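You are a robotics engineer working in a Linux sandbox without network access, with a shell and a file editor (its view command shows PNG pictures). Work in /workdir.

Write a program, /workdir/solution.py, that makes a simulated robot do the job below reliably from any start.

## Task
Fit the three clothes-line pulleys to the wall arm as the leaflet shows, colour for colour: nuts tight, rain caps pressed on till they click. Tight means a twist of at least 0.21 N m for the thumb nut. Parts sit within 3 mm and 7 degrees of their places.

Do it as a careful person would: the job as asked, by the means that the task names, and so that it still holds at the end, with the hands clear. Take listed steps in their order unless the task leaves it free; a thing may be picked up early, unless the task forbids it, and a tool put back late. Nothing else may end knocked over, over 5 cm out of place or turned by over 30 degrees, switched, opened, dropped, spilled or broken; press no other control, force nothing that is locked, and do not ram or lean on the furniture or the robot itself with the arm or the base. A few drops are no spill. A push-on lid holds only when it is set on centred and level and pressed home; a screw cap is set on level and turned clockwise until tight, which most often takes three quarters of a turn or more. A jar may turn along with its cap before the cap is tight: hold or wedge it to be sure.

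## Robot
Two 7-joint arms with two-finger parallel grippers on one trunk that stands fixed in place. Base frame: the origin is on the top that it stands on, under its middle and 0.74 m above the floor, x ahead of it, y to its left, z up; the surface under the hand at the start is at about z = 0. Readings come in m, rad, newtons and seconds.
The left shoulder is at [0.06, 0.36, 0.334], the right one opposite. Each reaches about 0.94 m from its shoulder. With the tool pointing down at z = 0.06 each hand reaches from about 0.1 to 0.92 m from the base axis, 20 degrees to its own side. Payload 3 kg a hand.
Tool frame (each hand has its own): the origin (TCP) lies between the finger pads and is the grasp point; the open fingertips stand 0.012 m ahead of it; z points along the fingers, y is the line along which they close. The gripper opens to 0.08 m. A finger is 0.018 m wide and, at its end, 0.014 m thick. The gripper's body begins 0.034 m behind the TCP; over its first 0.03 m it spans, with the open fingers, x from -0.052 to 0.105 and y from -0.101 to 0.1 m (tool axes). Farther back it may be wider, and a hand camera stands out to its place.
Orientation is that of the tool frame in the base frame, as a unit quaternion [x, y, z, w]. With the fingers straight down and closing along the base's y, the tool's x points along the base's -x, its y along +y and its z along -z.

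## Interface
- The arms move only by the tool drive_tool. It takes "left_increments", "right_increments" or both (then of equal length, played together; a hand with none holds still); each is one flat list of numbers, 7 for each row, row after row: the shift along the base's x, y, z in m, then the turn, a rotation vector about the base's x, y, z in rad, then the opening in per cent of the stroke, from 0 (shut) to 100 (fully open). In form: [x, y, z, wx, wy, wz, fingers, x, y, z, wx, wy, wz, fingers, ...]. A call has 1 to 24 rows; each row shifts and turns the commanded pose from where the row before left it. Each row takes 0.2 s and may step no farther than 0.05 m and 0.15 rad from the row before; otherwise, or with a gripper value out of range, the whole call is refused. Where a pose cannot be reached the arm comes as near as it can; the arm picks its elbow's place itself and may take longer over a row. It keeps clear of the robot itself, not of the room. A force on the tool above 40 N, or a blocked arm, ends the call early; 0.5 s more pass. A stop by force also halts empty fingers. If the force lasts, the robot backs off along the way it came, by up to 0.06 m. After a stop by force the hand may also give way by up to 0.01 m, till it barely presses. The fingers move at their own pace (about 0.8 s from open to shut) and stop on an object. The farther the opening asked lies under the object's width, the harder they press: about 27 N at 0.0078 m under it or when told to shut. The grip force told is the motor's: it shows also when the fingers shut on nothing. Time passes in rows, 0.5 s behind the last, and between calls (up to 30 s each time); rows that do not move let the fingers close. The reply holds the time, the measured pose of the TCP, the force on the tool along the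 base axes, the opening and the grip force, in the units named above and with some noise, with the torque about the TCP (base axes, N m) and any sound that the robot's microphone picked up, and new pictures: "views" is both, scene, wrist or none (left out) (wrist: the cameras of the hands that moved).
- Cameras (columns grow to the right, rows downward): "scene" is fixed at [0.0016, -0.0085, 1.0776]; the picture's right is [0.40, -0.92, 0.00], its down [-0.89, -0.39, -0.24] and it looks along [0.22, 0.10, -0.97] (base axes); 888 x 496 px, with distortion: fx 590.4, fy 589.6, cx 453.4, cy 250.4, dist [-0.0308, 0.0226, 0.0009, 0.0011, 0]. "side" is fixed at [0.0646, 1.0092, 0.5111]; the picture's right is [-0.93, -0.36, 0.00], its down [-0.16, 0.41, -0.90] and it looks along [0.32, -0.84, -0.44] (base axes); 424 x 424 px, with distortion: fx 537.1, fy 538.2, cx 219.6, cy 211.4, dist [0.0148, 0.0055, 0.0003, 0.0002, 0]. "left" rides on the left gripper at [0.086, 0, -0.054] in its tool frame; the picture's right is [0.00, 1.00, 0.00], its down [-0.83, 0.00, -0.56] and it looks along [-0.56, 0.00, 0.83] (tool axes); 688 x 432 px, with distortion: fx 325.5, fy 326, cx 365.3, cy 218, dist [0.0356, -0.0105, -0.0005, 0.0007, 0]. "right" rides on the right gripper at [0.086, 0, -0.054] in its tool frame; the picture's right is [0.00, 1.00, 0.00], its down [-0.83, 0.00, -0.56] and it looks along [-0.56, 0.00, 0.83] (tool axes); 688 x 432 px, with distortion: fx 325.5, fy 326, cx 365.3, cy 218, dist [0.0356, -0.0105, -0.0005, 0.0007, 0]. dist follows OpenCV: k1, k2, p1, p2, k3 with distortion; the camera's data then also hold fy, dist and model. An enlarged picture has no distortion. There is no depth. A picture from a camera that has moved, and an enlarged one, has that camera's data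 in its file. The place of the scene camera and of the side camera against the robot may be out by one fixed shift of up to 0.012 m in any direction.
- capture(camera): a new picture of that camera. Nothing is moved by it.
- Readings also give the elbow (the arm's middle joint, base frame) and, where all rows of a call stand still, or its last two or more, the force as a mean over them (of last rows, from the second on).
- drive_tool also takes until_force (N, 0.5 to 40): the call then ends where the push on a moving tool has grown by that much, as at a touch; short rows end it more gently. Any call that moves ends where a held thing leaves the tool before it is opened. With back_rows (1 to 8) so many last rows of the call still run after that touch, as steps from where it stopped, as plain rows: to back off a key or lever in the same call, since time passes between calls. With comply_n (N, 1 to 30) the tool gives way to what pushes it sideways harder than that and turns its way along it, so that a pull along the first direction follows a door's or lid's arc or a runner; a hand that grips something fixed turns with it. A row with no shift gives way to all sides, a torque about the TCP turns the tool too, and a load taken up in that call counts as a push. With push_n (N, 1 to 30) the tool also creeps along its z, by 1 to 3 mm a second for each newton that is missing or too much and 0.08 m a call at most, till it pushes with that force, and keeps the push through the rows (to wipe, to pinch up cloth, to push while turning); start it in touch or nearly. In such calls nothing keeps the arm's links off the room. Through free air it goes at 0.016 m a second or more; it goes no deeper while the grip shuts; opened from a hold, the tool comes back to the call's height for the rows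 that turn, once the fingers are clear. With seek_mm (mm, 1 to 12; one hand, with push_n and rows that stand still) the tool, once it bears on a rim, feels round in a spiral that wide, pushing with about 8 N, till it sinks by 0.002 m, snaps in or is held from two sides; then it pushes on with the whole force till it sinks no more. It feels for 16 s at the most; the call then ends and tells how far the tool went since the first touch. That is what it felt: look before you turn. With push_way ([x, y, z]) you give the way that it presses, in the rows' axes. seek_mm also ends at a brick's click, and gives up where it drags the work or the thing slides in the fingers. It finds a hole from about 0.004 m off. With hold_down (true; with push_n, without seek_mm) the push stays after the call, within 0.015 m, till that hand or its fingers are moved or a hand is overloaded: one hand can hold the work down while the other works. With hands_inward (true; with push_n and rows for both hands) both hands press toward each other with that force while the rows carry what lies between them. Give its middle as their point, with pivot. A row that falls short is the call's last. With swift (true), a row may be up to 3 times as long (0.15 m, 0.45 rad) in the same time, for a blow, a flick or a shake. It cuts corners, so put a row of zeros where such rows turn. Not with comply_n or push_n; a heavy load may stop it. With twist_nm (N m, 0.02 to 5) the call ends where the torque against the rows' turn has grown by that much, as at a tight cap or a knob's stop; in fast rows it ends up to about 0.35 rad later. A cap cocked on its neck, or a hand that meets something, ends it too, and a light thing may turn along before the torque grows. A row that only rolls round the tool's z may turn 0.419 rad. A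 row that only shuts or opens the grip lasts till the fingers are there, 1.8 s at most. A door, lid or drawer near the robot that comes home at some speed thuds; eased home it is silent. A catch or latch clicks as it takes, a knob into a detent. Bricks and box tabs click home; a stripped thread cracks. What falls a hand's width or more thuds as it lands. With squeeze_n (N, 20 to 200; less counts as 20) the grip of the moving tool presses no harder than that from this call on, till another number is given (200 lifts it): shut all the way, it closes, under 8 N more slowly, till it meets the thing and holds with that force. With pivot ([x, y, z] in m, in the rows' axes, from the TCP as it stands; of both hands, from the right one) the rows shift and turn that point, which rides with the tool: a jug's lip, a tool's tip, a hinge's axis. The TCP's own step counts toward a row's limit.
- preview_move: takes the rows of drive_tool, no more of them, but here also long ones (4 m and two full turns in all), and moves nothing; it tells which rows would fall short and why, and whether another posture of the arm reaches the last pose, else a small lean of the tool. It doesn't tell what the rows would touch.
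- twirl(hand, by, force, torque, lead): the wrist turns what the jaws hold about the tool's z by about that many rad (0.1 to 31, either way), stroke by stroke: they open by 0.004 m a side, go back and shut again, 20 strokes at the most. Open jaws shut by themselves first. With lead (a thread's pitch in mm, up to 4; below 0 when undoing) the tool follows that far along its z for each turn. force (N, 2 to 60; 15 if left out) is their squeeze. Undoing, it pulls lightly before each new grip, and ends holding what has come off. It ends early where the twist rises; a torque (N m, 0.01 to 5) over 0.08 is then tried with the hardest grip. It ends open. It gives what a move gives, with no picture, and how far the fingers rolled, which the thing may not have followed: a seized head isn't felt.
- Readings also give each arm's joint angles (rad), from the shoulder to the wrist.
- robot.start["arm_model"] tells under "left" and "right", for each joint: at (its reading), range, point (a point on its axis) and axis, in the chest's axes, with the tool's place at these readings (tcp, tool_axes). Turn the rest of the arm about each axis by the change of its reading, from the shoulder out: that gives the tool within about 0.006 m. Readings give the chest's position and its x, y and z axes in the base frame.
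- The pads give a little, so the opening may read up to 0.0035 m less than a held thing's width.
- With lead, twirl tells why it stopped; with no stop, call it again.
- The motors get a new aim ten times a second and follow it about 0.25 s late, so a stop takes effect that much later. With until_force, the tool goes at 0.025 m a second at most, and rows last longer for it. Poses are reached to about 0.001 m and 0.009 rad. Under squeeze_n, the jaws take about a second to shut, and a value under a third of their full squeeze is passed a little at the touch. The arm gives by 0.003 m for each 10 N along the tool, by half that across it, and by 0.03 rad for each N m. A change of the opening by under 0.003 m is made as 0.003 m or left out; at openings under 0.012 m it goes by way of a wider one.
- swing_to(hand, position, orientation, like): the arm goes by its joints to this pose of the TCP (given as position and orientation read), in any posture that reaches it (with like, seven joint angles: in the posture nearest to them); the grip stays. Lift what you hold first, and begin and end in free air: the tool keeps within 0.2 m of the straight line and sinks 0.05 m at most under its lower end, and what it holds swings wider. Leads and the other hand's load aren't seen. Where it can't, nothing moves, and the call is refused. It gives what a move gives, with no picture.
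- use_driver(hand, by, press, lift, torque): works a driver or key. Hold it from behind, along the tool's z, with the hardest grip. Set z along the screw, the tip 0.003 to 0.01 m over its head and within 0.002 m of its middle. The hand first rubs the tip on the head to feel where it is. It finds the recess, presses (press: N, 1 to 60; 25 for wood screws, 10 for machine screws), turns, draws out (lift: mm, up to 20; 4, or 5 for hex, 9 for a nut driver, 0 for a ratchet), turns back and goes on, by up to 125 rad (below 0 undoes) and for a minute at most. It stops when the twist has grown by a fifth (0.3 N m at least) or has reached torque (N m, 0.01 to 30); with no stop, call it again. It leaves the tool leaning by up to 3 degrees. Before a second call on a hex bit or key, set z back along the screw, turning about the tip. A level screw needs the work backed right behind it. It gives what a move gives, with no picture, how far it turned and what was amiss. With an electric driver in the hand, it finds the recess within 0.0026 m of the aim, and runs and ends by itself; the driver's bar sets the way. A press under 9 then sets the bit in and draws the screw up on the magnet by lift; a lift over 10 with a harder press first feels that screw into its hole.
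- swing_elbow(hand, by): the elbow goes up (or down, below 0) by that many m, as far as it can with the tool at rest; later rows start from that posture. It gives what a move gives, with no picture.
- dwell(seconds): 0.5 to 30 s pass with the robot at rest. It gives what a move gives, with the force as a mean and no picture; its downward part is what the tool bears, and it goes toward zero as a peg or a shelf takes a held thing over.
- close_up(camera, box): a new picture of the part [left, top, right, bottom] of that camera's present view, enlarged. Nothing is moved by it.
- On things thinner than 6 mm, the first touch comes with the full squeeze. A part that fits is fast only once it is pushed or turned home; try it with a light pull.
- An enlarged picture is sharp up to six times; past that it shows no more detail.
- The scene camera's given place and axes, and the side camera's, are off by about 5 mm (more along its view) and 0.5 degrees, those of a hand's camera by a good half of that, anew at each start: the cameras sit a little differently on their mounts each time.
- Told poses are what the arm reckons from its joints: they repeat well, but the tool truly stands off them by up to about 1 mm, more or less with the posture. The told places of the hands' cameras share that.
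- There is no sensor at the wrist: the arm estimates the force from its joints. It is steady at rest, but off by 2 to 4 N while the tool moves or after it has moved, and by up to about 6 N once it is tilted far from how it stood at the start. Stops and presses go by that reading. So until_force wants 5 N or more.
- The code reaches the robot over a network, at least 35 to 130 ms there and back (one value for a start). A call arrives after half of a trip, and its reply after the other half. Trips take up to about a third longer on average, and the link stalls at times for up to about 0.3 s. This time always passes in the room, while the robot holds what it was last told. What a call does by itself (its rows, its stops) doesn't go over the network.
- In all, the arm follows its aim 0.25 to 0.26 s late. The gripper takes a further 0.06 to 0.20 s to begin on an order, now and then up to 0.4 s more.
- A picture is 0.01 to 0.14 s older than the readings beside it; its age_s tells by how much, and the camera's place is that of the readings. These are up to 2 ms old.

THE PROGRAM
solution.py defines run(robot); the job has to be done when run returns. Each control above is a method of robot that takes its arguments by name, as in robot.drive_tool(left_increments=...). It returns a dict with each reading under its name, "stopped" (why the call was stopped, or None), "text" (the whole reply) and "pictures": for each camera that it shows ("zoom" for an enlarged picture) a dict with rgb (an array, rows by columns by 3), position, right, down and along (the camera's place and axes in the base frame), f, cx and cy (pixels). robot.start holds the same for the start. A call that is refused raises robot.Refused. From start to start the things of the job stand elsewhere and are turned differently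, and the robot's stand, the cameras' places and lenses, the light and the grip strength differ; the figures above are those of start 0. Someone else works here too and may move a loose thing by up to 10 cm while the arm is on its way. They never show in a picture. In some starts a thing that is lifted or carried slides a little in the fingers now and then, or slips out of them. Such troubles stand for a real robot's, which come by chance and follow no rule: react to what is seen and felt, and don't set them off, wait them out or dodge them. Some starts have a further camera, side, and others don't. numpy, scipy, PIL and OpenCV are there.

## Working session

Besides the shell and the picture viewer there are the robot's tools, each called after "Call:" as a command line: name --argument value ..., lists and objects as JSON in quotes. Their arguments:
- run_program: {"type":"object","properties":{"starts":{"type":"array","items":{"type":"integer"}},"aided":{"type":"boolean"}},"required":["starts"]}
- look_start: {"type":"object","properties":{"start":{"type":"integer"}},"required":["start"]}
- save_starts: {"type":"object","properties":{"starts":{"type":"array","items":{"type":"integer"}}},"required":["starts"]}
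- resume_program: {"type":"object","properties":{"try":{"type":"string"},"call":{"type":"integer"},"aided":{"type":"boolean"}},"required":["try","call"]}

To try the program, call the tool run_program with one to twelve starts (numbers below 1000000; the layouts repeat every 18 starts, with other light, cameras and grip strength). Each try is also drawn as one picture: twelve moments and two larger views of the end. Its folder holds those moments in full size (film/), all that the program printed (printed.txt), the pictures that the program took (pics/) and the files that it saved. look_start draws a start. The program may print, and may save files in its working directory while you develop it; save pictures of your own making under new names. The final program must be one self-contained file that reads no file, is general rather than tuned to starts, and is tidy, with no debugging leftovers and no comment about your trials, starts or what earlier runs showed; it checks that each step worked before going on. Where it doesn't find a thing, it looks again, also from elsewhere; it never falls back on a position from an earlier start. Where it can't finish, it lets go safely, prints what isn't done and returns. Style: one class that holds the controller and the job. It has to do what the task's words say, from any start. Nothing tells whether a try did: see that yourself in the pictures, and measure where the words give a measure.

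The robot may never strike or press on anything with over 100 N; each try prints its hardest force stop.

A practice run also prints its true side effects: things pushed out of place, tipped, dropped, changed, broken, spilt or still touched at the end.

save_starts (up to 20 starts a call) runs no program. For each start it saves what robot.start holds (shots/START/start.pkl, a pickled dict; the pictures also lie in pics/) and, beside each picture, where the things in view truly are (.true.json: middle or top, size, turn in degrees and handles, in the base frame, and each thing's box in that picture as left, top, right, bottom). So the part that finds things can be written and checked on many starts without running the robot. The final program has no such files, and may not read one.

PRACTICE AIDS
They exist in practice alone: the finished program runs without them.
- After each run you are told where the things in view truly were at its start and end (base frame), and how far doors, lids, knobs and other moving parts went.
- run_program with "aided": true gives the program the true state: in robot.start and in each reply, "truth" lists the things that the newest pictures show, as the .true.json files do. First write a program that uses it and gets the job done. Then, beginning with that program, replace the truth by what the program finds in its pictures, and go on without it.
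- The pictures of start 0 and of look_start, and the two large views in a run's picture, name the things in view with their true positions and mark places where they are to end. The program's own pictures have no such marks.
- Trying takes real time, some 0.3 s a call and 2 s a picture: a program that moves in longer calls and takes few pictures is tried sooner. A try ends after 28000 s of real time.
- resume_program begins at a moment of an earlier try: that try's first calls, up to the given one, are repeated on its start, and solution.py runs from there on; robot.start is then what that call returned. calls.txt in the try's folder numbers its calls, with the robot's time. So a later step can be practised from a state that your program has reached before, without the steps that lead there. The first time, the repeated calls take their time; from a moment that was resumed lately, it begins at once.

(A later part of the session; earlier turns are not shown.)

Call:
run_program --starts '[37,41,43,45,49,50,53,54,56,57,58,64]'

```text
start 37: the program ran to its end; ended at 1005 s after 543 calls; force stops 0; side effects: none; picture: runs/033_start37/film.png
truly, at the start (base frame, m): wall arm middle [0.338, 0.162, 0.034], turned -91.0 degrees; axle bush middle [0.231, 0.424, 0.016], turned -91.0 degrees; green pulley middle [0.416, 0.51, 0.013], turned -91.0 degrees; line guard middle [0.234, -0.107, 0.02], turned -2.0 degrees; axle bush middle [0.323, 0.423, 0.016], turned -91.0 degrees; red pulley middle [0.232, 0.511, 0.013], turned -91.0 degrees; line guard middle [0.334, -0.11, 0.02], turned -2.0 degrees; axle bush middle [0.415, 0.423, 0.016], turned -91.0 degrees; blue pulley middle [0.324, 0.51, 0.013], turned -91.0 degrees; line guard middle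 [0.433, -0.113, 0.02], turned -2.0 degrees; thumb nut middle [0.24, -0.168, 0.011], turned -92.0 degrees; rain cap middle [0.238, -0.222, 0.013], turned -92.0 degrees; thumb nut middle [0.332, -0.17, 0.011], turned -92.0 degrees; rain cap middle [0.33, -0.224, 0.013], turned -92.0 degrees; thumb nut middle [0.424, -0.173, 0.011], turned -92.0 degrees; rain cap middle [0.422, -0.227, 0.013], turned -92.0 degrees
truly, at the end (base frame, m): wall arm middle [0.34, 0.158, 0.034], turned -91.0 degrees; axle bush middle [0.338, 0.033, 0.026], turned 178.0 degrees; green pulley middle [0.341, 0.233, 0.027], turned -155.0 degrees; line guard middle [0.338, 0.033, 0.025], turned -91.0 degrees; axle bush middle [0.34, 0.132, 0.026], turned 161.0 degrees; red pulley middle [0.34, 0.132, 0.027], turned -171.0 degrees; line guard middle [0.34, 0.133, 0.025], turned -91.0 degrees; axle bush middle [0.341, 0.233, 0.026], turned -124.0 degrees; blue pulley middle [0.339, 0.033, 0.027], turned 178.0 degrees; line guard middle [0.341, 0.233, 0.025], turned -92.0 degrees; thumb nut middle [0.338, 0.033, 0.048], turned -77.0 degrees; rain cap middle [0.338, 0.033, 0.068], turned -107.0 degrees; thumb nut middle [0.34, 0.133, 0.048], turned -49.0 degrees; rain cap middle [0.34, 0.133, 0.068], turned -97.0 degrees; thumb nut middle [0.341, 0.233, 0.048], turned -47.0 degrees; rain cap middle [0.341, 0.233, 0.069], turned -98.0 degrees
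All three pulleys are fitted.

start 41: the program ran to its end; ended at 958 s after 514 calls; force stops 0; side effects: none; picture: runs/033_start41/film.png
truly, at the start (base frame, m): wall arm middle [0.286, 0.189, 0.034], turned -90.0 degrees; axle bush middle [0.207, 0.429, 0.016], turned -89.0 degrees; green pulley middle [0.39, 0.519, 0.013], turned -89.0 degrees; line guard middle [0.187, -0.077, 0.02], turned -11.0 degrees; axle bush middle [0.299, 0.431, 0.016], turned -89.0 degrees; red pulley middle [0.206, 0.516, 0.013], turned -89.0 degrees; line guard middle [0.284, -0.096, 0.02], turned -11.0 degrees; axle bush middle [0.391, 0.432, 0.016], turned -89.0 degrees; blue pulley middle [0.298, 0.518, 0.013], turned -89.0 degrees; line guard middle [0.382, -0.116, 0.02], turned -11.0 degrees; thumb nut middle [0.182, -0.137, 0.011], turned -101.0 degrees; rain cap middle [0.172, -0.19, 0.013], turned -101.0 degrees; thumb nut middle [0.272, -0.155, 0.011], turned -101.0 degrees; rain cap middle [0.262, -0.208, 0.013], turned -101.0 degrees; thumb nut middle [0.363, -0.173, 0.011], turned -101.0 degrees; rain cap middle [0.352, -0.226, 0.013], turned -101.0 degrees
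truly, at the end (base frame, m): wall arm middle [0.283, 0.187, 0.034], turned -91.0 degrees; axle bush middle [0.281, 0.062, 0.026], turned 150.0 degrees; green pulley middle [0.285, 0.262, 0.028], turned 158.0 degrees; line guard middle [0.28, 0.062, 0.025], turned -91.0 degrees; axle bush middle [0.283, 0.162, 0.026], turned 148.0 degrees; red pulley middle [0.283, 0.163, 0.027], turned 171.0 degrees; line guard middle [0.282, 0.162, 0.025], turned -91.0 degrees; axle bush middle [0.285, 0.261, 0.026], turned -143.0 degrees; blue pulley middle [0.281, 0.062, 0.027], turned 158.0 degrees; line guard middle [0.285, 0.261, 0.025], turned -91.0 degrees; thumb nut middle [0.281, 0.062, 0.048], turned -79.0 degrees; rain cap middle [0.281, 0.062, 0.068], turned -101.0 degrees; thumb nut middle [0.283, 0.162, 0.048], turned -80.0 degrees; rain cap middle [0.283, 0.162, 0.068], turned -72.0 degrees; thumb nut middle [0.285, 0.262, 0.048], turned -50.0 degrees; rain cap middle [0.285, 0.262, 0.068], turned -87.0 degrees
Trying again: the pulley is not where it was
All three pulleys are fitted.

start 43: the program ran to its end; ended at 987 s after 534 calls; force stops 0; side effects: none; picture: runs/033_start43/film.png
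truly, at the start (base frame, m): wall arm middle [0.285, 0.17, 0.034], turned -90.0 degrees; axle bush middle [0.197, 0.426, 0.016], turned -89.0 degrees; green pulley middle [0.38, 0.515, 0.013], turned -89.0 degrees; line guard middle [0.186, -0.096, 0.02], turned -1.0 degrees; axle bush middle [0.289, 0.427, 0.016], turned -89.0 degrees; red pulley middle [0.196, 0.513, 0.013], turned -89.0 degrees; line guard middle [0.285, -0.098, 0.02], turned -1.0 degrees; axle bush middle [0.381, 0.428, 0.016], turned -89.0 degrees; blue pulley middle [0.288, 0.514, 0.013], turned -89.0 degrees; line guard middle [0.384, -0.101, 0.02], turned -1.0 degrees; thumb nut middle [0.192, -0.156, 0.011], turned -91.0 degrees; rain cap middle [0.191, -0.21, 0.013], turned -91.0 degrees; thumb nut middle [0.284, -0.158, 0.011], turned -91.0 degrees; rain cap middle [0.282, -0.212, 0.013], turned -91.0 degrees; thumb nut middle [0.376, -0.16, 0.011], turned -91.0 degrees; rain cap middle [0.374, -0.214, 0.013], turned -91.0 degrees
truly, at the end (base frame, m): wall arm middle [0.282, 0.166, 0.034], turned -91.0 degrees; axle bush middle [0.281, 0.041, 0.026], turned 160.0 degrees; green pulley middle [0.283, 0.242, 0.028], turned -166.0 degrees; line guard middle [0.281, 0.042, 0.025], turned -91.0 degrees; axle bush middle [0.282, 0.141, 0.026], turned 174.0 degrees; red pulley middle [0.282, 0.141, 0.027], turned -141.0 degrees; line guard middle [0.282, 0.141, 0.025], turned -90.0 degrees; axle bush middle [0.283, 0.241, 0.026], turned -136.0 degrees; blue pulley middle [0.281, 0.041, 0.027], turned 170.0 degrees; line guard middle [0.282, 0.241, 0.025], turned -91.0 degrees; thumb nut middle [0.281, 0.041, 0.048], turned -76.0 degrees; rain cap middle [0.281, 0.041, 0.068], turned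 -105.0 degrees; thumb nut middle [0.282, 0.141, 0.048], turned -76.0 degrees; rain cap middle [0.282, 0.141, 0.068], turned -106.0 degrees; thumb nut middle [0.283, 0.241, 0.048], turned -45.0 degrees; rain cap middle [0.283, 0.241, 0.068], turned -75.0 degrees
All three pulleys are fitted.

start 45: the program ran to its end; ended at 1022 s after 583 calls; force stops 0; side effects: none; picture: runs/033_start45/film.png
truly, at the start (base frame, m): wall arm middle [0.335, 0.17, 0.034], turned -90.0 degrees; axle bush middle [0.245, 0.413, 0.016], turned -85.0 degrees; green pulley middle [0.421, 0.515, 0.013], turned -85.0 degrees; line guard middle [0.231, -0.114, 0.02], turned 5.0 degrees; axle bush middle [0.337, 0.421, 0.016], turned -85.0 degrees; red pulley middle [0.238, 0.5, 0.013], turned -85.0 degrees; line guard middle [0.33, -0.105, 0.02], turned 5.0 degrees; axle bush middle [0.429, 0.429, 0.016], turned -85.0 degrees; blue pulley middle [0.33, 0.508, 0.013], turned -85.0 degrees; line guard middle [0.429, -0.097, 0.02], turned 5.0 degrees; thumb nut middle [0.243, -0.173, 0.011], turned -85.0 degrees; rain cap middle [0.248, -0.227, 0.013], turned -85.0 degrees; thumb nut middle [0.335, -0.165, 0.011], turned -85.0 degrees; rain cap middle [0.34, -0.219, 0.013], turned -85.0 degrees; thumb nut middle [0.427, -0.157, 0.011], turned -85.0 degrees; rain cap middle [0.431, -0.211, 0.013], turned -85.0 degrees
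truly, at the end (base frame, m): wall arm middle [0.334, 0.165, 0.034], turned -91.0 degrees; axle bush middle [0.332, 0.04, 0.026], turned 158.0 degrees; green pulley middle [0.336, 0.24, 0.027], turned -165.0 degrees; line guard middle [0.333, 0.039, 0.025], turned -91.0 degrees; axle bush middle [0.334, 0.14, 0.026], turned 176.0 degrees; red pulley middle [0.334, 0.14, 0.027], turned 166.0 degrees; line guard middle [0.334, 0.139, 0.025], turned -90.0 degrees; axle bush middle [0.336, 0.24, 0.026], turned -146.0 degrees; blue pulley middle [0.332, 0.039, 0.027], turned 165.0 degrees; line guard middle [0.336, 0.24, 0.025], turned -91.0 degrees; thumb nut middle [0.333, 0.04, 0.048], turned -53.0 degrees; rain cap middle [0.333, 0.04, 0.068], turned -100.0 degrees; thumb nut middle [0.334, 0.14, 0.048], turned -54.0 degrees; rain cap middle [0.334, 0.14, 0.068], turned -100.0 degrees; thumb nut middle [0.335, 0.24, 0.048], turned -53.0 degrees; rain cap middle [0.335, 0.24, 0.068], turned -107.0 degrees
All three pulleys are fitted.

start 49: the program ran to its end; ended at 971 s after 519 calls; force stops 0; side effects: none; picture: runs/033_start49/film.png
truly, at the start (base frame, m): wall arm middle [0.289, 0.106, 0.034], turned -91.0 degrees; axle bush middle [0.193, 0.352, 0.016], turned -83.0 degrees; green pulley middle [0.365, 0.461, 0.013], turned -83.0 degrees; line guard middle [0.192, -0.136, 0.02], turned -3.0 degrees; axle bush middle [0.284, 0.363, 0.016], turned -83.0 degrees; red pulley middle [0.182, 0.439, 0.013], turned -83.0 degrees; line guard middle [0.291, -0.141, 0.02], turned -3.0 degrees; axle bush middle [0.375, 0.375, 0.016], turned -83.0 degrees; blue pulley middle [0.273, 0.45, 0.013], turned -83.0 degrees; line guard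 middle [0.39, -0.146, 0.02], turned -3.0 degrees; thumb nut middle [0.196, -0.196, 0.011], turned -93.0 degrees; rain cap middle [0.194, -0.25, 0.013], turned -93.0 degrees; thumb nut middle [0.288, -0.201, 0.011], turned -93.0 degrees; rain cap middle [0.286, -0.255, 0.013], turned -93.0 degrees; thumb nut middle [0.38, -0.205, 0.011], turned -93.0 degrees; rain cap middle [0.377, -0.259, 0.013], turned -93.0 degrees
truly, at the end (base frame, m): wall arm middle [0.29, 0.104, 0.034], turned -92.0 degrees; axle bush middle [0.287, -0.021, 0.026], turned -96.0 degrees; green pulley middle [0.293, 0.178, 0.027], turned -179.0 degrees; line guard middle [0.287, -0.021, 0.025], turned -92.0 degrees; axle bush middle [0.289, 0.079, 0.026], turned 162.0 degrees; red pulley middle [0.289, 0.079, 0.027], turned -119.0 degrees; line guard middle [0.289, 0.079, 0.025], turned -92.0 degrees; axle bush middle [0.292, 0.178, 0.026], turned -153.0 degrees; blue pulley middle [0.287, -0.021, 0.027], turned 163.0 degrees; line guard middle [0.292, 0.178, 0.025], turned -92.0 degrees; thumb nut middle [0.287, -0.021, 0.048], turned -78.0 degrees; rain cap middle [0.287, -0.021, 0.068], turned -95.0 degrees; thumb nut middle [0.289, 0.079, 0.048], turned -49.0 degrees; rain cap middle [0.289, 0.079, 0.068], turned -79.0 degrees; thumb nut middle [0.292, 0.179, 0.048], turned -48.0 degrees; rain cap middle [0.292, 0.179, 0.068], turned -80.0 degrees
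All three pulleys are fitted.

start 50: the program ran to its end; ended at 949 s after 490 calls; force stops 0; side effects: none; picture: runs/033_start50/film.png
truly, at the start (base frame, m): wall arm middle [0.285, 0.12, 0.034], turned -90.0 degrees; axle bush middle [0.191, 0.375, 0.016], turned -88.0 degrees; green pulley middle [0.372, 0.468, 0.013], turned -88.0 degrees; line guard middle [0.169, -0.152, 0.02], turned 7.0 degrees; axle bush middle [0.283, 0.378, 0.016], turned -88.0 degrees; red pulley middle [0.188, 0.462, 0.013], turned -88.0 degrees; line guard middle [0.268, -0.14, 0.02], turned 7.0 degrees; axle bush middle [0.375, 0.381, 0.016], turned -88.0 degrees; blue pulley middle [0.28, 0.465, 0.013], turned -88.0 degrees; line guard middle [0.366, -0.129, 0.02], turned 7.0 degrees; thumb nut middle [0.183, -0.211, 0.011], turned -83.0 degrees; rain cap middle [0.19, -0.265, 0.013], turned -83.0 degrees; thumb nut middle [0.275, -0.2, 0.011], turned -83.0 degrees; rain cap middle [0.281, -0.254, 0.013], turned -83.0 degrees; thumb nut middle [0.366, -0.189, 0.011], turned -83.0 degrees; rain cap middle [0.373, -0.243, 0.013], turned -83.0 degrees
truly, at the end (base frame, m): wall arm middle [0.284, 0.117, 0.034], turned -91.0 degrees; axle bush middle [0.283, -0.008, 0.026], turned -121.0 degrees; green pulley middle [0.285, 0.193, 0.027], turned -171.0 degrees; line guard middle [0.283, -0.008, 0.025], turned -91.0 degrees; axle bush middle [0.284, 0.092, 0.026], turned 171.0 degrees; red pulley middle [0.284, 0.092, 0.027], turned -141.0 degrees; line guard middle [0.284, 0.092, 0.025], turned -91.0 degrees; axle bush middle [0.285, 0.192, 0.026], turned -167.0 degrees; blue pulley middle [0.283, -0.008, 0.027], turned 163.0 degrees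; line guard middle [0.285, 0.192, 0.025], turned -91.0 degrees; thumb nut middle [0.283, -0.008, 0.048], turned -83.0 degrees; rain cap middle [0.283, -0.008, 0.068], turned -99.0 degrees; thumb nut middle [0.284, 0.092, 0.048], turned -52.0 degrees; rain cap middle [0.284, 0.092, 0.068], turned -69.0 degrees; thumb nut middle [0.285, 0.192, 0.048], turned -53.0 degrees; rain cap middle [0.285, 0.192, 0.068], turned -83.0 degrees
All three pulleys are fitted.

start 53: the program ran to its end; ended at 954 s after 491 calls; force stops 0; side effects: none; picture: runs/033_start53/film.png
truly, at the start (base frame, m): wall arm middle [0.347, 0.163, 0.034], turned -99.0 degrees; axle bush middle [0.181, 0.423, 0.016], turned -88.0 degrees; green pulley middle [0.361, 0.518, 0.013], turned -88.0 degrees; line guard middle [0.194, -0.107, 0.02], turned 0.0 degrees; axle bush middle [0.273, 0.427, 0.016], turned -88.0 degrees; red pulley middle [0.177, 0.51, 0.013], turned -88.0 degrees; line guard middle [0.293, -0.107, 0.02], turned 0.0 degrees; axle bush middle [0.365, 0.431, 0.016], turned -88.0 degrees; blue pulley middle [0.269, 0.514, 0.013], turned -88.0 degrees; line guard middle [0.392, -0.107, 0.02], turned 0.0 degrees; thumb nut middle [0.201, -0.167, 0.011], turned -90.0 degrees; rain cap middle [0.202, -0.221, 0.013], turned -90.0 degrees; thumb nut middle [0.293, -0.167, 0.011], turned -90.0 degrees; rain cap middle [0.294, -0.221, 0.013], turned -90.0 degrees; thumb nut middle [0.385, -0.167, 0.011], turned -90.0 degrees; rain cap middle [0.386, -0.221, 0.013], turned -90.0 degrees
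truly, at the end (base frame, m): wall arm middle [0.344, 0.16, 0.034], turned -99.0 degrees; axle bush middle [0.325, 0.037, 0.026], turned -136.0 degrees; green pulley middle [0.356, 0.234, 0.027], turned -147.0 degrees; line guard middle [0.324, 0.037, 0.025], turned -99.0 degrees; axle bush middle [0.34, 0.136, 0.026], turned -142.0 degrees; red pulley middle [0.34, 0.136, 0.027], turned -144.0 degrees; line guard middle [0.34, 0.136, 0.025], turned -99.0 degrees; axle bush middle [0.356, 0.234, 0.026], turned 179.0 degrees; blue pulley middle [0.325, 0.036, 0.027], turned 166.0 degrees; line guard middle [0.356, 0.234, 0.025], turned -100.0 degrees; thumb nut middle [0.324, 0.037, 0.048], turned -91.0 degrees; rain cap middle [0.324, 0.037, 0.068], turned -115.0 degrees; thumb nut middle [0.34, 0.136, 0.048], turned -61.0 degrees; rain cap middle [0.34, 0.136, 0.068], turned -115.0 degrees; thumb nut middle [0.356, 0.234, 0.048], turned -62.0 degrees; rain cap middle [0.356, 0.234, 0.068], turned -87.0 degrees
All three pulleys are fitted.

start 54: the program ran to its end; ended at 905 s after 493 calls; force stops 0; side effects: none; picture: runs/033_start54/film.png
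truly, at the start (base frame, m): wall arm middle [0.345, 0.185, 0.034], turned -87.0 degrees; axle bush middle [0.253, 0.428, 0.016], turned -90.0 degrees; green pulley middle [0.437, 0.515, 0.013], turned -90.0 degrees; line guard middle [0.219, -0.098, 0.02], turned -4.0 degrees; axle bush middle [0.345, 0.428, 0.016], turned -90.0 degrees; red pulley middle [0.253, 0.515, 0.013], turned -90.0 degrees; line guard middle [0.318, -0.105, 0.02], turned -4.0 degrees; axle bush middle [0.437, 0.428, 0.016], turned -90.0 degrees; blue pulley middle [0.345, 0.515, 0.013], turned -90.0 degrees; line guard middle [0.417, -0.113, 0.02], turned -4.0 degrees; thumb nut middle [0.222, -0.159, 0.011], turned -94.0 degrees; rain cap middle [0.218, -0.212, 0.013], turned -94.0 degrees; thumb nut middle [0.314, -0.165, 0.011], turned -94.0 degrees; rain cap middle [0.31, -0.219, 0.013], turned -94.0 degrees; thumb nut middle [0.405, -0.172, 0.011], turned -94.0 degrees; rain cap middle [0.401, -0.226, 0.013], turned -94.0 degrees
truly, at the end (base frame, m): wall arm middle [0.342, 0.184, 0.034], turned -88.0 degrees; axle bush middle [0.347, 0.059, 0.026], turned 148.0 degrees; green pulley middle [0.339, 0.26, 0.027], turned -171.0 degrees; line guard middle [0.347, 0.059, 0.025], turned -88.0 degrees; axle bush middle [0.343, 0.159, 0.026], turned 161.0 degrees; red pulley middle [0.344, 0.158, 0.027], turned -138.0 degrees; line guard middle [0.343, 0.159, 0.025], turned -88.0 degrees; axle bush middle [0.339, 0.259, 0.026], turned -138.0 degrees; blue pulley middle [0.348, 0.058, 0.027], turned 163.0 degrees; line guard middle [0.339, 0.259, 0.025], turned -88.0 degrees; thumb nut middle [0.347, 0.059, 0.048], turned -81.0 degrees; rain cap middle [0.347, 0.059, 0.068],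 turned -106.0 degrees; thumb nut middle [0.343, 0.159, 0.048], turned -80.0 degrees; rain cap middle [0.343, 0.159, 0.068], turned -91.0 degrees; thumb nut middle [0.339, 0.259, 0.048], turned -50.0 degrees; rain cap middle [0.339, 0.259, 0.068], turned -92.0 degrees
All three pulleys are fitted.

start 56: the program ran to its end; ended at 977 s after 500 calls; force stops 0; side effects: none; picture: runs/033_start56/film.png
truly, at the start (base frame, m): wall arm middle [0.342, 0.167, 0.034], turned -89.0 degrees; axle bush middle [0.251, 0.429, 0.016], turned -93.0 degrees; green pulley middle [0.44, 0.507, 0.013], turned -93.0 degrees; line guard middle [0.225, -0.101, 0.02], turned 5.0 degrees; axle bush middle [0.343, 0.425, 0.016], turned -93.0 degrees; red pulley middle [0.256, 0.516, 0.013], turned -93.0 degrees; line guard middle [0.324, -0.092, 0.02], turned 5.0 degrees; axle bush middle [0.435, 0.42, 0.016], turned -93.0 degrees; blue pulley middle [0.348, 0.512, 0.013], turned -93.0 degrees; line guard middle [0.423, -0.084, 0.02], turned 5.0 degrees; thumb nut middle [0.238, -0.16, 0.011], turned -85.0 degrees; rain cap middle [0.243, -0.214, 0.013], turned -85.0 degrees; thumb nut middle [0.329, -0.152, 0.011], turned -85.0 degrees; rain cap middle [0.334, -0.206, 0.013], turned -85.0 degrees; thumb nut middle [0.421, -0.144, 0.011], turned -85.0 degrees; rain cap middle [0.426, -0.198, 0.013], turned -85.0 degrees
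truly, at the end (base frame, m): wall arm middle [0.343, 0.165, 0.034], turned -89.0 degrees; axle bush middle [0.346, 0.04, 0.026], turned 152.0 degrees; green pulley middle [0.342, 0.241, 0.027], turned -158.0 degrees; line guard middle [0.345, 0.041, 0.025], turned -89.0 degrees; axle bush middle [0.344, 0.14, 0.026], turned 169.0 degrees; red pulley middle [0.344, 0.14, 0.027], turned -172.0 degrees; line guard middle [0.344, 0.141, 0.025], turned -89.0 degrees; axle bush middle [0.342, 0.24, 0.026], turned -144.0 degrees; blue pulley middle [0.346, 0.04, 0.027], turned 160.0 degrees; line guard middle [0.342, 0.241, 0.025], turned -89.0 degrees; thumb nut middle [0.346, 0.04, 0.048], turned -49.0 degrees; rain cap middle [0.346, 0.04, 0.068], turned -128.0 degrees; thumb nut middle [0.344, 0.14, 0.048], turned -47.0 degrees; rain cap middle [0.344, 0.14, 0.068], turned -105.0 degrees; thumb nut middle [0.342, 0.24, 0.048], turned -47.0 degrees; rain cap middle [0.342, 0.24, 0.068], turned -98.0 degrees
All three pulleys are fitted.

start 57: the program ran to its end; ended at 943 s after 516 calls; force stops 0; side effects: none; picture: runs/033_start57/film.png
truly, at the start (base frame, m): wall arm middle [0.335, 0.17, 0.034], turned -90.0 degrees; axle bush middle [0.253, 0.428, 0.016], turned -90.0 degrees; green pulley middle [0.437, 0.515, 0.013], turned -90.0 degrees; line guard middle [0.236, -0.119, 0.02], turned 2.0 degrees; axle bush middle [0.345, 0.428, 0.016], turned -90.0 degrees; red pulley middle [0.253, 0.515, 0.013], turned -90.0 degrees; line guard middle [0.336, -0.115, 0.02], turned 2.0 degrees; axle bush middle [0.437, 0.428, 0.016], turned -90.0 degrees; blue pulley middle [0.345, 0.515, 0.013], turned -90.0 degrees; line guard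 middle [0.435, -0.111, 0.02], turned 2.0 degrees; thumb nut middle [0.246, -0.179, 0.011], turned -88.0 degrees; rain cap middle [0.248, -0.233, 0.013], turned -88.0 degrees; thumb nut middle [0.338, -0.175, 0.011], turned -88.0 degrees; rain cap middle [0.34, -0.229, 0.013], turned -88.0 degrees; thumb nut middle [0.43, -0.171, 0.011], turned -88.0 degrees; rain cap middle [0.432, -0.225, 0.013], turned -88.0 degrees
truly, at the end (base frame, m): wall arm middle [0.334, 0.167, 0.034], turned -90.0 degrees; axle bush middle [0.334, 0.042, 0.026], turned 166.0 degrees; green pulley middle [0.335, 0.242, 0.029], turned -163.0 degrees; line guard middle [0.333, 0.041, 0.025], turned -90.0 degrees; axle bush middle [0.334, 0.142, 0.026], turned 171.0 degrees; red pulley middle [0.334, 0.142, 0.027], turned -162.0 degrees; line guard middle [0.334, 0.142, 0.025], turned -90.0 degrees; axle bush middle [0.335, 0.242, 0.026], turned -133.0 degrees; blue pulley middle [0.334, 0.042, 0.027], turned 177.0 degrees; line guard middle [0.335, 0.242, 0.025], turned -91.0 degrees; thumb nut middle [0.333, 0.042, 0.048], turned -48.0 degrees; rain cap middle [0.333, 0.042, 0.068], turned -102.0 degrees; thumb nut middle [0.334, 0.142, 0.048], turned -49.0 degrees; rain cap middle [0.334, 0.142, 0.068], turned -103.0 degrees; thumb nut middle [0.335, 0.242, 0.048], turned -47.0 degrees; rain cap middle [0.335, 0.242, 0.068], turned -104.0 degrees
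All three pulleys are fitted.

start 58: the program ran to its end; ended at 957 s after 470 calls; force stops 0; side effects: none; picture: runs/033_start58/film.png
truly, at the start (base frame, m): wall arm middle [0.342, 0.06, 0.034], turned -89.0 degrees; axle bush middle [0.231, 0.328, 0.016], turned -89.0 degrees; green pulley middle [0.413, 0.419, 0.013], turned -89.0 degrees; line guard middle [0.226, -0.219, 0.02], turned 2.0 degrees; axle bush middle [0.323, 0.33, 0.016], turned -89.0 degrees; red pulley middle [0.229, 0.415, 0.013], turned -89.0 degrees; line guard middle [0.325, -0.215, 0.02], turned 2.0 degrees; axle bush middle [0.415, 0.333, 0.016], turned -89.0 degrees; blue pulley middle [0.321, 0.417, 0.013], turned -89.0 degrees; line guard middle [0.424, -0.211, 0.02], turned 2.0 degrees; thumb nut middle [0.235, -0.278, 0.011], turned -88.0 degrees; rain cap middle [0.238, -0.332, 0.013], turned -88.0 degrees; thumb nut middle [0.327, -0.275, 0.011], turned -88.0 degrees; rain cap middle [0.33, -0.329, 0.013], turned -88.0 degrees; thumb nut middle [0.419, -0.271, 0.011], turned -88.0 degrees; rain cap middle [0.421, -0.325, 0.013], turned -88.0 degrees
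truly, at the end (base frame, m): wall arm middle [0.34, 0.059, 0.034], turned -89.0 degrees; axle bush middle [0.342, -0.066, 0.026], turned -118.0 degrees; green pulley middle [0.339, 0.134, 0.027], turned -155.0 degrees; line guard middle [0.341, -0.066, 0.028], turned -90.0 degrees; axle bush middle [0.341, 0.034, 0.026], turned 171.0 degrees; red pulley middle [0.341, 0.033, 0.027], turned -137.0 degrees; line guard middle [0.34, 0.034, 0.025], turned -89.0 degrees; axle bush middle [0.339, 0.134, 0.026], turned -125.0 degrees; blue pulley middle [0.342, -0.067, 0.027], turned 165.0 degrees; line guard middle [0.338, 0.133, 0.03], turned -64.0 degrees; thumb nut middle [0.235, -0.278, 0.011], turned -88.0 degrees; rain cap middle [0.238, -0.332, 0.013], turned -88.0 degrees; thumb nut middle [0.327, -0.275, 0.011], turned -88.0 degrees; rain cap middle [0.33, -0.329, 0.013], turned -88.0 degrees; thumb nut middle [0.23, -0.007, 0.007], turned 0.0 degrees; rain cap middle [0.421, -0.325, 0.013], turned -88.0 degrees
Trying again: the wall arm is not where it was
Trying again: the wall arm is not where it was
Trying again: the wall arm is not where it was
Trying again: the wall arm is not where it was
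Trying again: the wall arm is not where it was
Trying again: the wall arm is not where it was
Trying again: the wall arm is not where it was
Trying again: the wall arm is not where it was
Trying again: the wall arm is not where it was
Trying again: the wall arm is not where it was
Not finished: too many mishaps
Stud 1 still lacks: thumb nut, rain cap
Stud 2 still lacks: thumb nut, rain cap
Stud 3 still lacks: thumb nut, rain cap

start 64: the program ran to its end; ended at 928 s after 491 calls; force stops 0; side effects: none; picture: runs/033_start64/film.png
truly, at the start (base frame, m): wall arm middle [0.291, 0.081, 0.034], turned -90.0 degrees; axle bush middle [0.2, 0.33, 0.016], turned -90.0 degrees; green pulley middle [0.385, 0.417, 0.013], turned -90.0 degrees; line guard middle [0.198, -0.186, 0.02], turned -8.0 degrees; axle bush middle [0.292, 0.33, 0.016], turned -90.0 degrees; red pulley middle [0.201, 0.417, 0.013], turned -90.0 degrees; line guard middle [0.297, -0.2, 0.02], turned -8.0 degrees; axle bush middle [0.384, 0.33, 0.016], turned -90.0 degrees; blue pulley middle [0.293, 0.417, 0.013], turned -90.0 degrees; line guard middle [0.395, -0.213, 0.02], turned -8.0 degrees; thumb nut middle [0.198, -0.247, 0.011], turned -98.0 degrees; rain cap middle [0.19, -0.3, 0.013], turned -98.0 degrees; thumb nut middle [0.289, -0.259, 0.011], turned -98.0 degrees; rain cap middle [0.281, -0.313, 0.013], turned -98.0 degrees; thumb nut middle [0.38, -0.272, 0.011], turned -98.0 degrees; rain cap middle [0.373, -0.325, 0.013], turned -98.0 degrees
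truly, at the end (base frame, m): wall arm middle [0.289, 0.08, 0.034], turned -91.0 degrees; axle bush middle [0.287, -0.045, 0.026], turned -146.0 degrees; green pulley middle [0.29, 0.154, 0.027], turned -167.0 degrees; line guard middle [0.286, -0.045, 0.025], turned -91.0 degrees; axle bush middle [0.289, 0.055, 0.026], turned 166.0 degrees; red pulley middle [0.289, 0.054, 0.027], turned -108.0 degrees; line guard middle [0.288, 0.055, 0.025], turned -91.0 degrees; axle bush middle [0.29, 0.154, 0.026], turned -145.0 degrees; blue pulley middle [0.287, -0.046, 0.027], turned 172.0 degrees; line guard middle [0.29, 0.155, 0.025], turned -92.0 degrees; thumb nut middle [0.286, -0.045, 0.048], turned -116.0 degrees; rain cap middle [0.286, -0.045, 0.068], turned -83.0 degrees; thumb nut middle [0.288, 0.055, 0.048], turned -55.0 degrees; rain cap middle [0.288, 0.055, 0.068], turned -99.0 degrees; thumb nut middle [0.29, 0.155, 0.048], turned -55.0 degrees; rain cap middle [0.29, 0.155, 0.068], turned -99.0 degrees
All three pulleys are fitted.
```

```bash
cd /workdir; grep -n "do_step\|withdraw" runs/033_start58/log.txt | head -30; awk '/do_step \(line guard/{p=1} p' runs/033_start58/log.txt | cut -c1-230 | grep -v "^> measure_held\|^< measure_held" | head -150
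```

```text
53:> do_step (axle bush) [153/20]
170:> do_step (pulley) [424/33]
323:> do_step (line guard) [870/51]
485:> do_step (thumb nut) [1335/63]
506:> withdraw () [1382/68]
509:> do_step (thumb nut) [1387/68]
552:> withdraw () [1525/87]
555:> do_step (thumb nut) [1530/87]
598:> withdraw () [1668/107]
601:> do_step (thumb nut) [1672/107]
644:> withdraw () [1811/127]
647:> do_step (thumb nut) [1815/127]
690:> withdraw () [1941/143]
693:> do_step (thumb nut) [1945/143]
736:> withdraw () [2076/163]
739:> do_step (thumb nut) [2081/163]
782:> withdraw () [2207/182]
785:> do_step (thumb nut) [2211/182]
828:> withdraw () [2340/201]
831:> do_step (thumb nut) [2343/201]
874:> withdraw () [2473/220]
877:> do_step (thumb nut) [2477/220]
920:> withdraw () [2616/240]
923:> withdraw () [2620/240]
> do_step (line guard) [870/51]
> choose (line guard, (0, 1, 2)) [870/51]
   #159 t288 l n19 d[ 59.4 511.8 215. ] w1.28 g100  -> [401.9 546.9 330. ] F [1.4, 0.6, 0.7] Tz -0.04 gap 80.0 0.0  
   #160 preview every row is in reach
< choose plan(right line guard None stud 0 polar [ 22. 394.  34.  70.  -0.])
> pick (plan(right line guard None stud 0 polar [ 22. 394.  34.  70.  -0.])) [880/52]
   #161 t293 r n21 d[  22.5  336.1 -255.5] w2.11 g100  -> [ 423.8 -211.    74.1] F [-1.5, 0.4, 1.5] Tz 0.18 gap 80.0 0.0  
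   #162 close_up [223, 158, 507, 336] P55 
     locate pick [ 424.5 -210.9    3.2    0.     0.  -177.6] share 0.86 L58
   #163 t294 r n2 d[ -0.3   0.  -15. ] w0.00 g100  -> [ 424.2 -210.8   59.3] F [0.2, 0.4, 1.3] Tz -0.07 gap 80.0 0.0  
   #164 t296 r n8 d[  0.   0. -25.] w0.00 g100 {'until_force': 8} -> [ 424.4 -211.4   34.1] F [-0.4, -1.0, 1.2] Tz 0.14 gap 80.0 0.0  
   #165 t298 r n2 d[0. 0. 0.] w0.00 g0 {'squeeze_n': 30} -> [ 424.5 -211.5   34.1] F [-0.3, -0.9, 1.4] Tz 0.13 gap 69.8 25.4  
> put (right, 0) [901/52]
> line_up (right, 0) [901/52]
   #166 t302 r n19 d[-84.  346.2  82.3] w-1.59 g0  -> [339.4 135.1 116.1] F [-0.4, 0.3, 0.3] Tz 0.12 gap 69.8 25.9  
   #167 close_up [171, 149, 563, 394] P56 
     locate measure_held [340.4 134.4  84.9  -0.1   0.   91.7] share 0.73 L59
     locate measure_held [340.4 134.4  84.9  -0.1   0.   91.7] share 0.73 L60
   #168 capture  P57 
     locate measure_arm [343.3  33.9  -0.6  -0.    0.  -88.3] share 0.77 L61
< line_up [ 339.3  134.6   29.8    1.7 -179.8    0.3]
> thread_on (right, line guard, [ 339.1  134.6   29.8    1.7 -179.8    0.3]) [918/53]
   #169 t304 r n2 d[ -1.4  -0.7 -15.7] w-0.01 g0  -> [338.3 133.9 101.1] F [0.2, 0.2, -0.4] Tz 0.02 gap 69.8 26.3  
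   #170 t307 r n9 d[  0.   0. -29.] w0.00 g0 {'until_force': 9} -> [338.5 134.5  72. ] F [-1.4, -0.7, 0.2] Tz 0.13 gap 69.8 26.0  
   #171 t309 r n10 d[ 0.  0. -8.] w0.00 g0 {'until_force': 7} -> [338.6 134.3  64.2] F [0.9, 0.8, -0.5] Tz 0.18 gap 69.8 26.1  
   #172 t312 r n12 d[  0.    0.  -26.8] w0.00 g0 {'until_force': 9} -> [339.2 134.6  39.2] F [1.5, -0.5, 3.4] Tz 0.21 gap 69.8 25.9  
< thread_on True
> let_go (right) [956/53]
   #173 t314 r n2 d[0. 0. 0.] w0.00 g100  -> [338.5 134.   37.2] F [-0.4, -2.0, 0.0] Tz 0.13 gap 79.8 0.2  
   #174 t315 r n5 d[ 0.   0.  77.7] w0.00 g100  -> [338.6 134.3 114.8] F [0.5, 0.8, 0.3] Tz -0.11 gap 79.8 0.2  
> make_fast (line guard, 0) [963/53]
> height_on_stud (right, line guard, 0) [963/53]
   #175 t316 r n2 d[0. 0. 0.] w0.00 g100  -> [338.6 134.4 114.7] F [0.5, 0.7, 0.3] Tz -0.11 gap 79.8 0.1  
   #176 close_up [199, 134, 535, 345] P58 
   #177 capture  P59 
     locate measure_arm [343.1  33.9  -0.5  -0.    0.  -88.4] share 0.75 L62
     locate height_on_stud [340.5 134.    7.7   0.5  -0.  -88.9] share 0.89 L63
< height_on_stud 0.0088
< make_fast True
> choose (line guard, (1, 2)) [967/54]
   #178 preview every row is in reach
< choose plan(right line guard None stud 1 polar [ 29. 302.  34.  64.  10.])
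> pick (plan(right line guard None stud 1 polar [ 29. 302.  34.  64.  10.])) [969/54]
   #179 t321 r n17 d[ -14.  -349.   -40.6] w1.59 g100  -> [ 324.6 -214.2   74.3] F [-0.4, -0.6, 1.0] Tz 0.18 gap 79.8 0.1  
   #180 close_up [232, 180, 501, 349] P60 
     locate pick [ 325.  -215.4    3.6    0.    -0.  -177.6] share 0.70 L64
   #181 t322 r n2 d[ -0.1  -0.4 -15. ] w0.00 g100  -> [ 323.8 -215.3   59.4] F [0.1, -0.8, 0.7] Tz 0.12 gap 79.8 0.0  
   #182 t325 r n8 d[  0.   0. -25.] w0.00 g100 {'until_force': 8} -> [ 324.5 -214.7   34.1] F [0.0, -0.9, 0.2] Tz 0.23 gap 79.8 0.0  
   #183 t327 r n2 d[0. 0. 0.] w0.00 g0 {'squeeze_n': 30} -> [ 324.5 -214.8   34.1] F [-0.1, -1.0, 0.2] Tz 0.22 gap 69.8 26.6  
> put (right, 1) [991/54]
> line_up (right, 1) [991/54]
   #184 t331 r n19 d[ 18.4 249.2  82.3] w-1.59 g0  -> [343.   34.5 116.8] F [0.6, -0.8, -1.1] Tz -0.19 gap 69.8 25.8  
   #185 close_up [187, 173, 546, 399] P61 
     locate measure_held [343.4  34.1  85.9   0.   -0.6  91.7] share 0.79 L65
     locate measure_held [343.4  34.1  85.9   0.   -0.6  91.7] share 0.79 L66
   #186 capture  P62 
     locate measure_arm [342.8  34.4  -1.   -0.   -0.  -88.5] share 0.65 L67
< line_up [ 342.3   34.7   30.2    1.9 -169.6    0.7]
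> thread_on (right, line guard, [ 342.1   34.7   30.2    1.9 -169.6    0.7]) [1011/56]
   #187 t334 r n2 d[ -1.3   0.3 -15.2] w-0.00 g0  -> [341.3  34.7 101.6] F [-0.4, 0.6, 0.4] Tz 0.02 gap 69.8 25.8  
   #188 t336 r n9 d[  0.   0. -29.] w0.00 g0 {'until_force': 9} -> [341.8  34.5  72.7] F [-0.5, 0.9, 0.4] Tz 0.09 gap 69.8 25.6  
   #189 t338 r n10 d[ 0.  0. -8.] w0.00 g0 {'until_force': 7} -> [341.7  34.5  64.5] F [-0.9, -1.5, -0.5] Tz -0.05 gap 69.8 25.8  
   #190 t341 r n12 d[  0.    0.  -26.8] w0.00 g0 {'until_force': 9} -> [341.6  34.4  43.8] F [0.9, 0.2, 0.6] Tz 0.07 gap 69.8 26.0 stopped in row 10 (right hand): the force on the tool changed by as much as was asked; the commande
   #191 t346 r n24 d[ 0.   0.  -6.1] w0.00 g0 {'until_force': 12} -> [341.6  34.5  39. ] F [-0.4, -1.1, 2.7] Tz -0.05 gap 69.8 26.0  
< thread_on True
> let_go (right) [1075/56]
   #192 t348 r n2 d[0. 0. 0.] w0.00 g100  -> [341.7  34.7  38.2] F [-0.2, -0.2, -0.2] Tz 0.08 gap 79.8 0.0  
   #193 t349 r n5 d[ 0.   0.  77.3] w0.00 g100  -> [341.1  35.  115.7] F [0.7, -1.0, 0.0] Tz 0.01 gap 79.8 0.1  
> make_fast (line guard, 1) [1080/56]
> height_on_stud (right, line guard, 1) [1080/56]
   #194 t350 r n2 d[0. 0. 0.] w0.00 g100  -> [341.1  35.  115.5] F [0.8, -1.0, 0.0] Tz 0.01 gap 79.8 0.1  
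   #195 close_up [206, 162, 527, 363] P63 
   #196 capture  P64 
     locate measure_arm [341.7  33.7  -0.3   0.   -0.  -88.5] share 0.71 L68
     locate height_on_stud [342.2  34.    7.9   0.4  -0.2 -88.4] share 0.92 L69
< height_on_stud 0.0087
< make_fast True
> choose (line guard, (2)) [1086/57]
   #197 preview every row is in reach
< choose plan(right line guard None stud 2 polar [ 41. 219.  34.  52.  40.])
> pick (plan(right line guard None stud 2 polar [ 41. 219.  34.  52.  40.])) [1088/57]
   #198 t355 r n17 d[-115.8 -251.3  -41.3] w1.59 g100  -> [ 225.2 -216.6   73.8] F [-0.1, -1.4, 1.5] Tz 0.24 gap 79.8 0.1  
   #199 close_up [239, 243, 488, 400] P65 
     locate pick [ 226.1 -219.5    3.1    0.     0.  -177.5] share 0.58 L70
   #200 t356 r n2 d[  0.2  -0.3 -15. ] w0.00 g100  -> [ 226.  -217.2   59.1] F [-0.2, -1.4, 0.5] Tz 0.11 gap 79.8 0.1  
   #201 t359 r n8 d[  0.   0. -25.] w0.00 g100 {'until_force': 8} -> [ 226.3 -217.1   33.5] F [-0.9, -0.4, 0.5] Tz 0.28 gap 79.8 0.1  
   #202 t361 r n2 d[0. 0. 0.] w0.00 g0 {'squeeze_n': 30} -> [ 226.3 -217.1   33.5] F [-1.1, -0.3, 1.1] Tz 0.27 gap 70.0 25.3  
> put (right, 2) [1106/57]
> line_up (right, 2) [1106/57]
   #203 t365 r n19 d[120.  151.5  82.3] w-1.59 g0  -> [346.2 -66.2 115.9] F [-0.8, 0.1, -0.1] Tz -0.03 gap 70.0 25.3  
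   #204 close_up [237, 249, 496, 412] P66 
     locate measure_held [344.5 -66.4  85.2   0.3   0.   91.4] share 0.64 L71
     locate measure_held [351.6 -66.   81.6  -8.2  -8.7  91.1] share 0.79 L72
   #205 t367 r n3 d[-1.1  0.   5.1] w0.00 g0  -> [344.7 -65.6 121.7] F [-0.6, 0.5, -1.3] Tz -0.11 gap 70.0 26.0  
   #206 close_up [240, 269, 493, 427] P67 
     locate measure_held [343.4 -65.8  87.    0.2  -0.2  91.5] share 0.76 L73
     locate measure_held [343.4 -65.7  87.    0.2  -0.2  91.5] share 0.76 L74
   #207 capture  P68 
     locate measure_arm [341.3  34.4  -1.2   0.   -0.  -88.7] share 0.72 L75
< line_up [ 344.7  -65.1   33.5    1.5 -129.1    1.1]
> thread_on (right, line guard, [ 344.5  -65.1   33.5    1.5 -129.1    1.1]) [1129/59]
   #208 t369 r n2 d[ -0.4   0.6 -16.3] w0.00 g0  -> [344.4 -64.9 105. ] F [-1.2, 0.3, 1.1] Tz -0.09 gap 70.0 25.8  
   #209 t371 r n9 d[  0.   0. -29.] w0.00 g0 {'until_force': 9} -> [345.  -65.   76.4] F [0.6, -0.3, 0.6] Tz -0.04 gap 70.0 26.1  
   #210 t374 r n10 d[ 0.  0. -8.] w0.00 g0 {'until_force': 7} -> [344.7 -65.1  68.5] F [1.3, -1.4, 2.3] Tz -0.05 gap 70.0 25.4  
   #211 t377 r n12 d[  0.    0.  -26.8] w0.00 g0 {'until_force': 9} -> [345.  -64.7  42.7] F [0.4, -1.6, 2.6] Tz -0.34 gap 70.0 26.0 stopped in row 12 (right hand): the force on the tool changed by as much as was asked; the comman
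< thread_on True
> let_go (right) [1163/59]
   #212 t378 r n2 d[0. 0. 0.] w0.00 g100  -> [345.  -64.7  42.6] F [0.5, -1.5, 2.0] Tz -0.33 gap 80.0 0.1  
   #213 t380 r n5 d[ 0.   0.  72.3] w0.00 g100  -> [344.7 -65.  114.8] F [-0.6, 0.5, -1.1] Tz -0.27 gap 80.0 0.0  
> make_fast (line guard, 2) [1169/59]
> height_on_stud (right, line guard, 2) [1169/59]
   #214 t380 r n2 d[0. 0. 0.] w0.00 g100  -> [344.8 -64.9 114.9] F [-0.6, 0.5, -1.0] Tz -0.27 gap 80.0 0.1  
   #215 close_up [218, 247, 513, 432] P69 
   #216 capture  P70 
     locate measure_arm [341.5  34.6  -1.3   0.   -0.  -88.8] share 0.68 L76
     locate height_on_stud [344.6 -65.1  11.4   0.2  -0.3 -88.5] share 0.62 L77
< height_on_stud 0.0127
> press (line guard, 2, 35) [1174/60]
   #217 t384 r n11 d[-1.5 -0.6  0. ] w0.75 g30  -> [343.5 -65.3 114.9] F [0.7, -1.3, -0.5] Tz 0.05 gap 25.5 0.1  
   #218 t388 r n18 d[  0.   0. -64.] w0.00 g30 {'until_force': 6} -> [343.1 -65.5  58.9] F [1.6, -1.2, -0.7] Tz 0.17 gap 25.5 0.1 stopped in row 17 (right hand): the force on the tool changed by as much as was asked; the commanded
   #219 t394 r n24 d[  0.4   0.2 -13.9] w0.00 g30 {'until_force': 35} -> [346.7 -61.9  55.9] F [0.2, 2.7, 27.8] Tz -0.15 gap 25.5 0.0  
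   #220 t395 r n5 d[ 0.  0. 70.] w0.00 g30  -> [343.2 -65.4 114.9] F [-0.2, -0.8, -0.7] Tz -0.15 gap 25.5 0.1  
> height_on_stud (right, line guard, 2) [1226/60]
   #221 t397 r n2 d[0. 0. 0.] w0.00 g100  -> [343.2 -65.4 114.9] F [-0.2, -0.8, -0.6] Tz -0.15 gap 79.5 0.1  
   #222 close_up [141, 90, 583, 367] P71 
   #223 capture  P72 
     locate measure_arm [341.7  33.3  -0.8   0.   -0.  -88.6] share 0.74 L78
     locate height_on_stud [342.2 -65.9  15.6  -0.5  -0.2 -89.5] share 0.52 L79
< height_on_stud 0.0162
> press (line guard, 2, 35) [1231/61]
   #224 t399 r n2 d[-0.2 -1.4  0. ] w0.00 g30  -> [343.7 -66.3 114.7] F [-0.2, -0.1, -0.8] Tz -0.16 gap 51.7 0.0  
   #225 t403 r n18 d[  0.   0. -64.] w0.00 g30 {'until_force': 6} -> [343.7 -66.5  56.8] F [-1.2, 1.0, 1.5] Tz -0.08 gap 23.5 0.0 stopped in row 18 (right hand): the force on the tool changed by as much as was asked; the commanded
   #226 t408 r n24 d[ -0.4  -0.2 -11.8] w0.00 g30 {'until_force': 35} -> [344.8 -64.   55.7] F [-2.2, 1.5, 33.0] Tz 0.25 gap 24.5 3.8  
   #227 t410 r n5 d[ 0.  0. 70.] w0.00 g30  -> [342.8 -66.9 115.2] F [0.0, -0.1, -0.4] Tz 0.01 gap 23.8 0.0  
> height_on_stud (right, line guard, 2) [1279/61]
   #228 t411 r n2 d[0. 0. 0.] w0.00 g100  -> [342.8 -66.8 115.1] F [0.0, -0.1, -0.5] Tz 0.01 gap 80.0 0.0  
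   #229 close_up [142, 91, 582, 367] P73 
   #230 capture  P74 
     locate measure_arm [341.1  33.3  -0.7   0.    0.  -89. ] share 0.74 L80
     locate height_on_stud [340.9 -66.1  13.1  -0.9  -0.3 -89.4] share 0.53 L81
< height_on_stud 0.0136
> press (line guard, 2, 35) [1285/62]
   #231 t413 r n2 d[-1.2  0.1  0. ] w-0.00 g30  -> [341.8 -66.7 115. ] F [-0.1, 1.3, -0.3] Tz -0.02 gap 52.5 0.1  
   #232 t417 r n18 d[  0.   0. -64.] w0.00 g30 {'until_force': 6} -> [341.9 -66.6  56.7] F [1.2, -0.1, 1.9] Tz 0.09 gap 24.5 0.1 stopped in row 17 (right hand): the force on the tool changed by as much as was asked; the commanded 
   #233 t423 r n24 d[  0.2   0.  -11.7] w0.00 g30 {'until_force': 35} -> [345.1 -62.8  55.6] F [3.7, 5.2, 28.4] Tz 0.11 gap 24.8 0.6  
   #234 t424 r n5 d[ 0.  0. 70.] w0.00 g30  -> [341.9 -66.5 114.8] F [-1.6, -1.2, -0.1] Tz 0.0 gap 24.5 0.0  
> height_on_stud (right, line guard, 2) [1330/62]
   #235 t426 r n2 d[0. 0. 0.] w0.00 g100  -> [341.9 -66.5 114.7] F [-1.5, -1.3, -0.1] Tz 0.01 gap 80.0 0.1  
   #236 close_up [141, 90, 583, 368] P75 
   #237 capture  P76 
```

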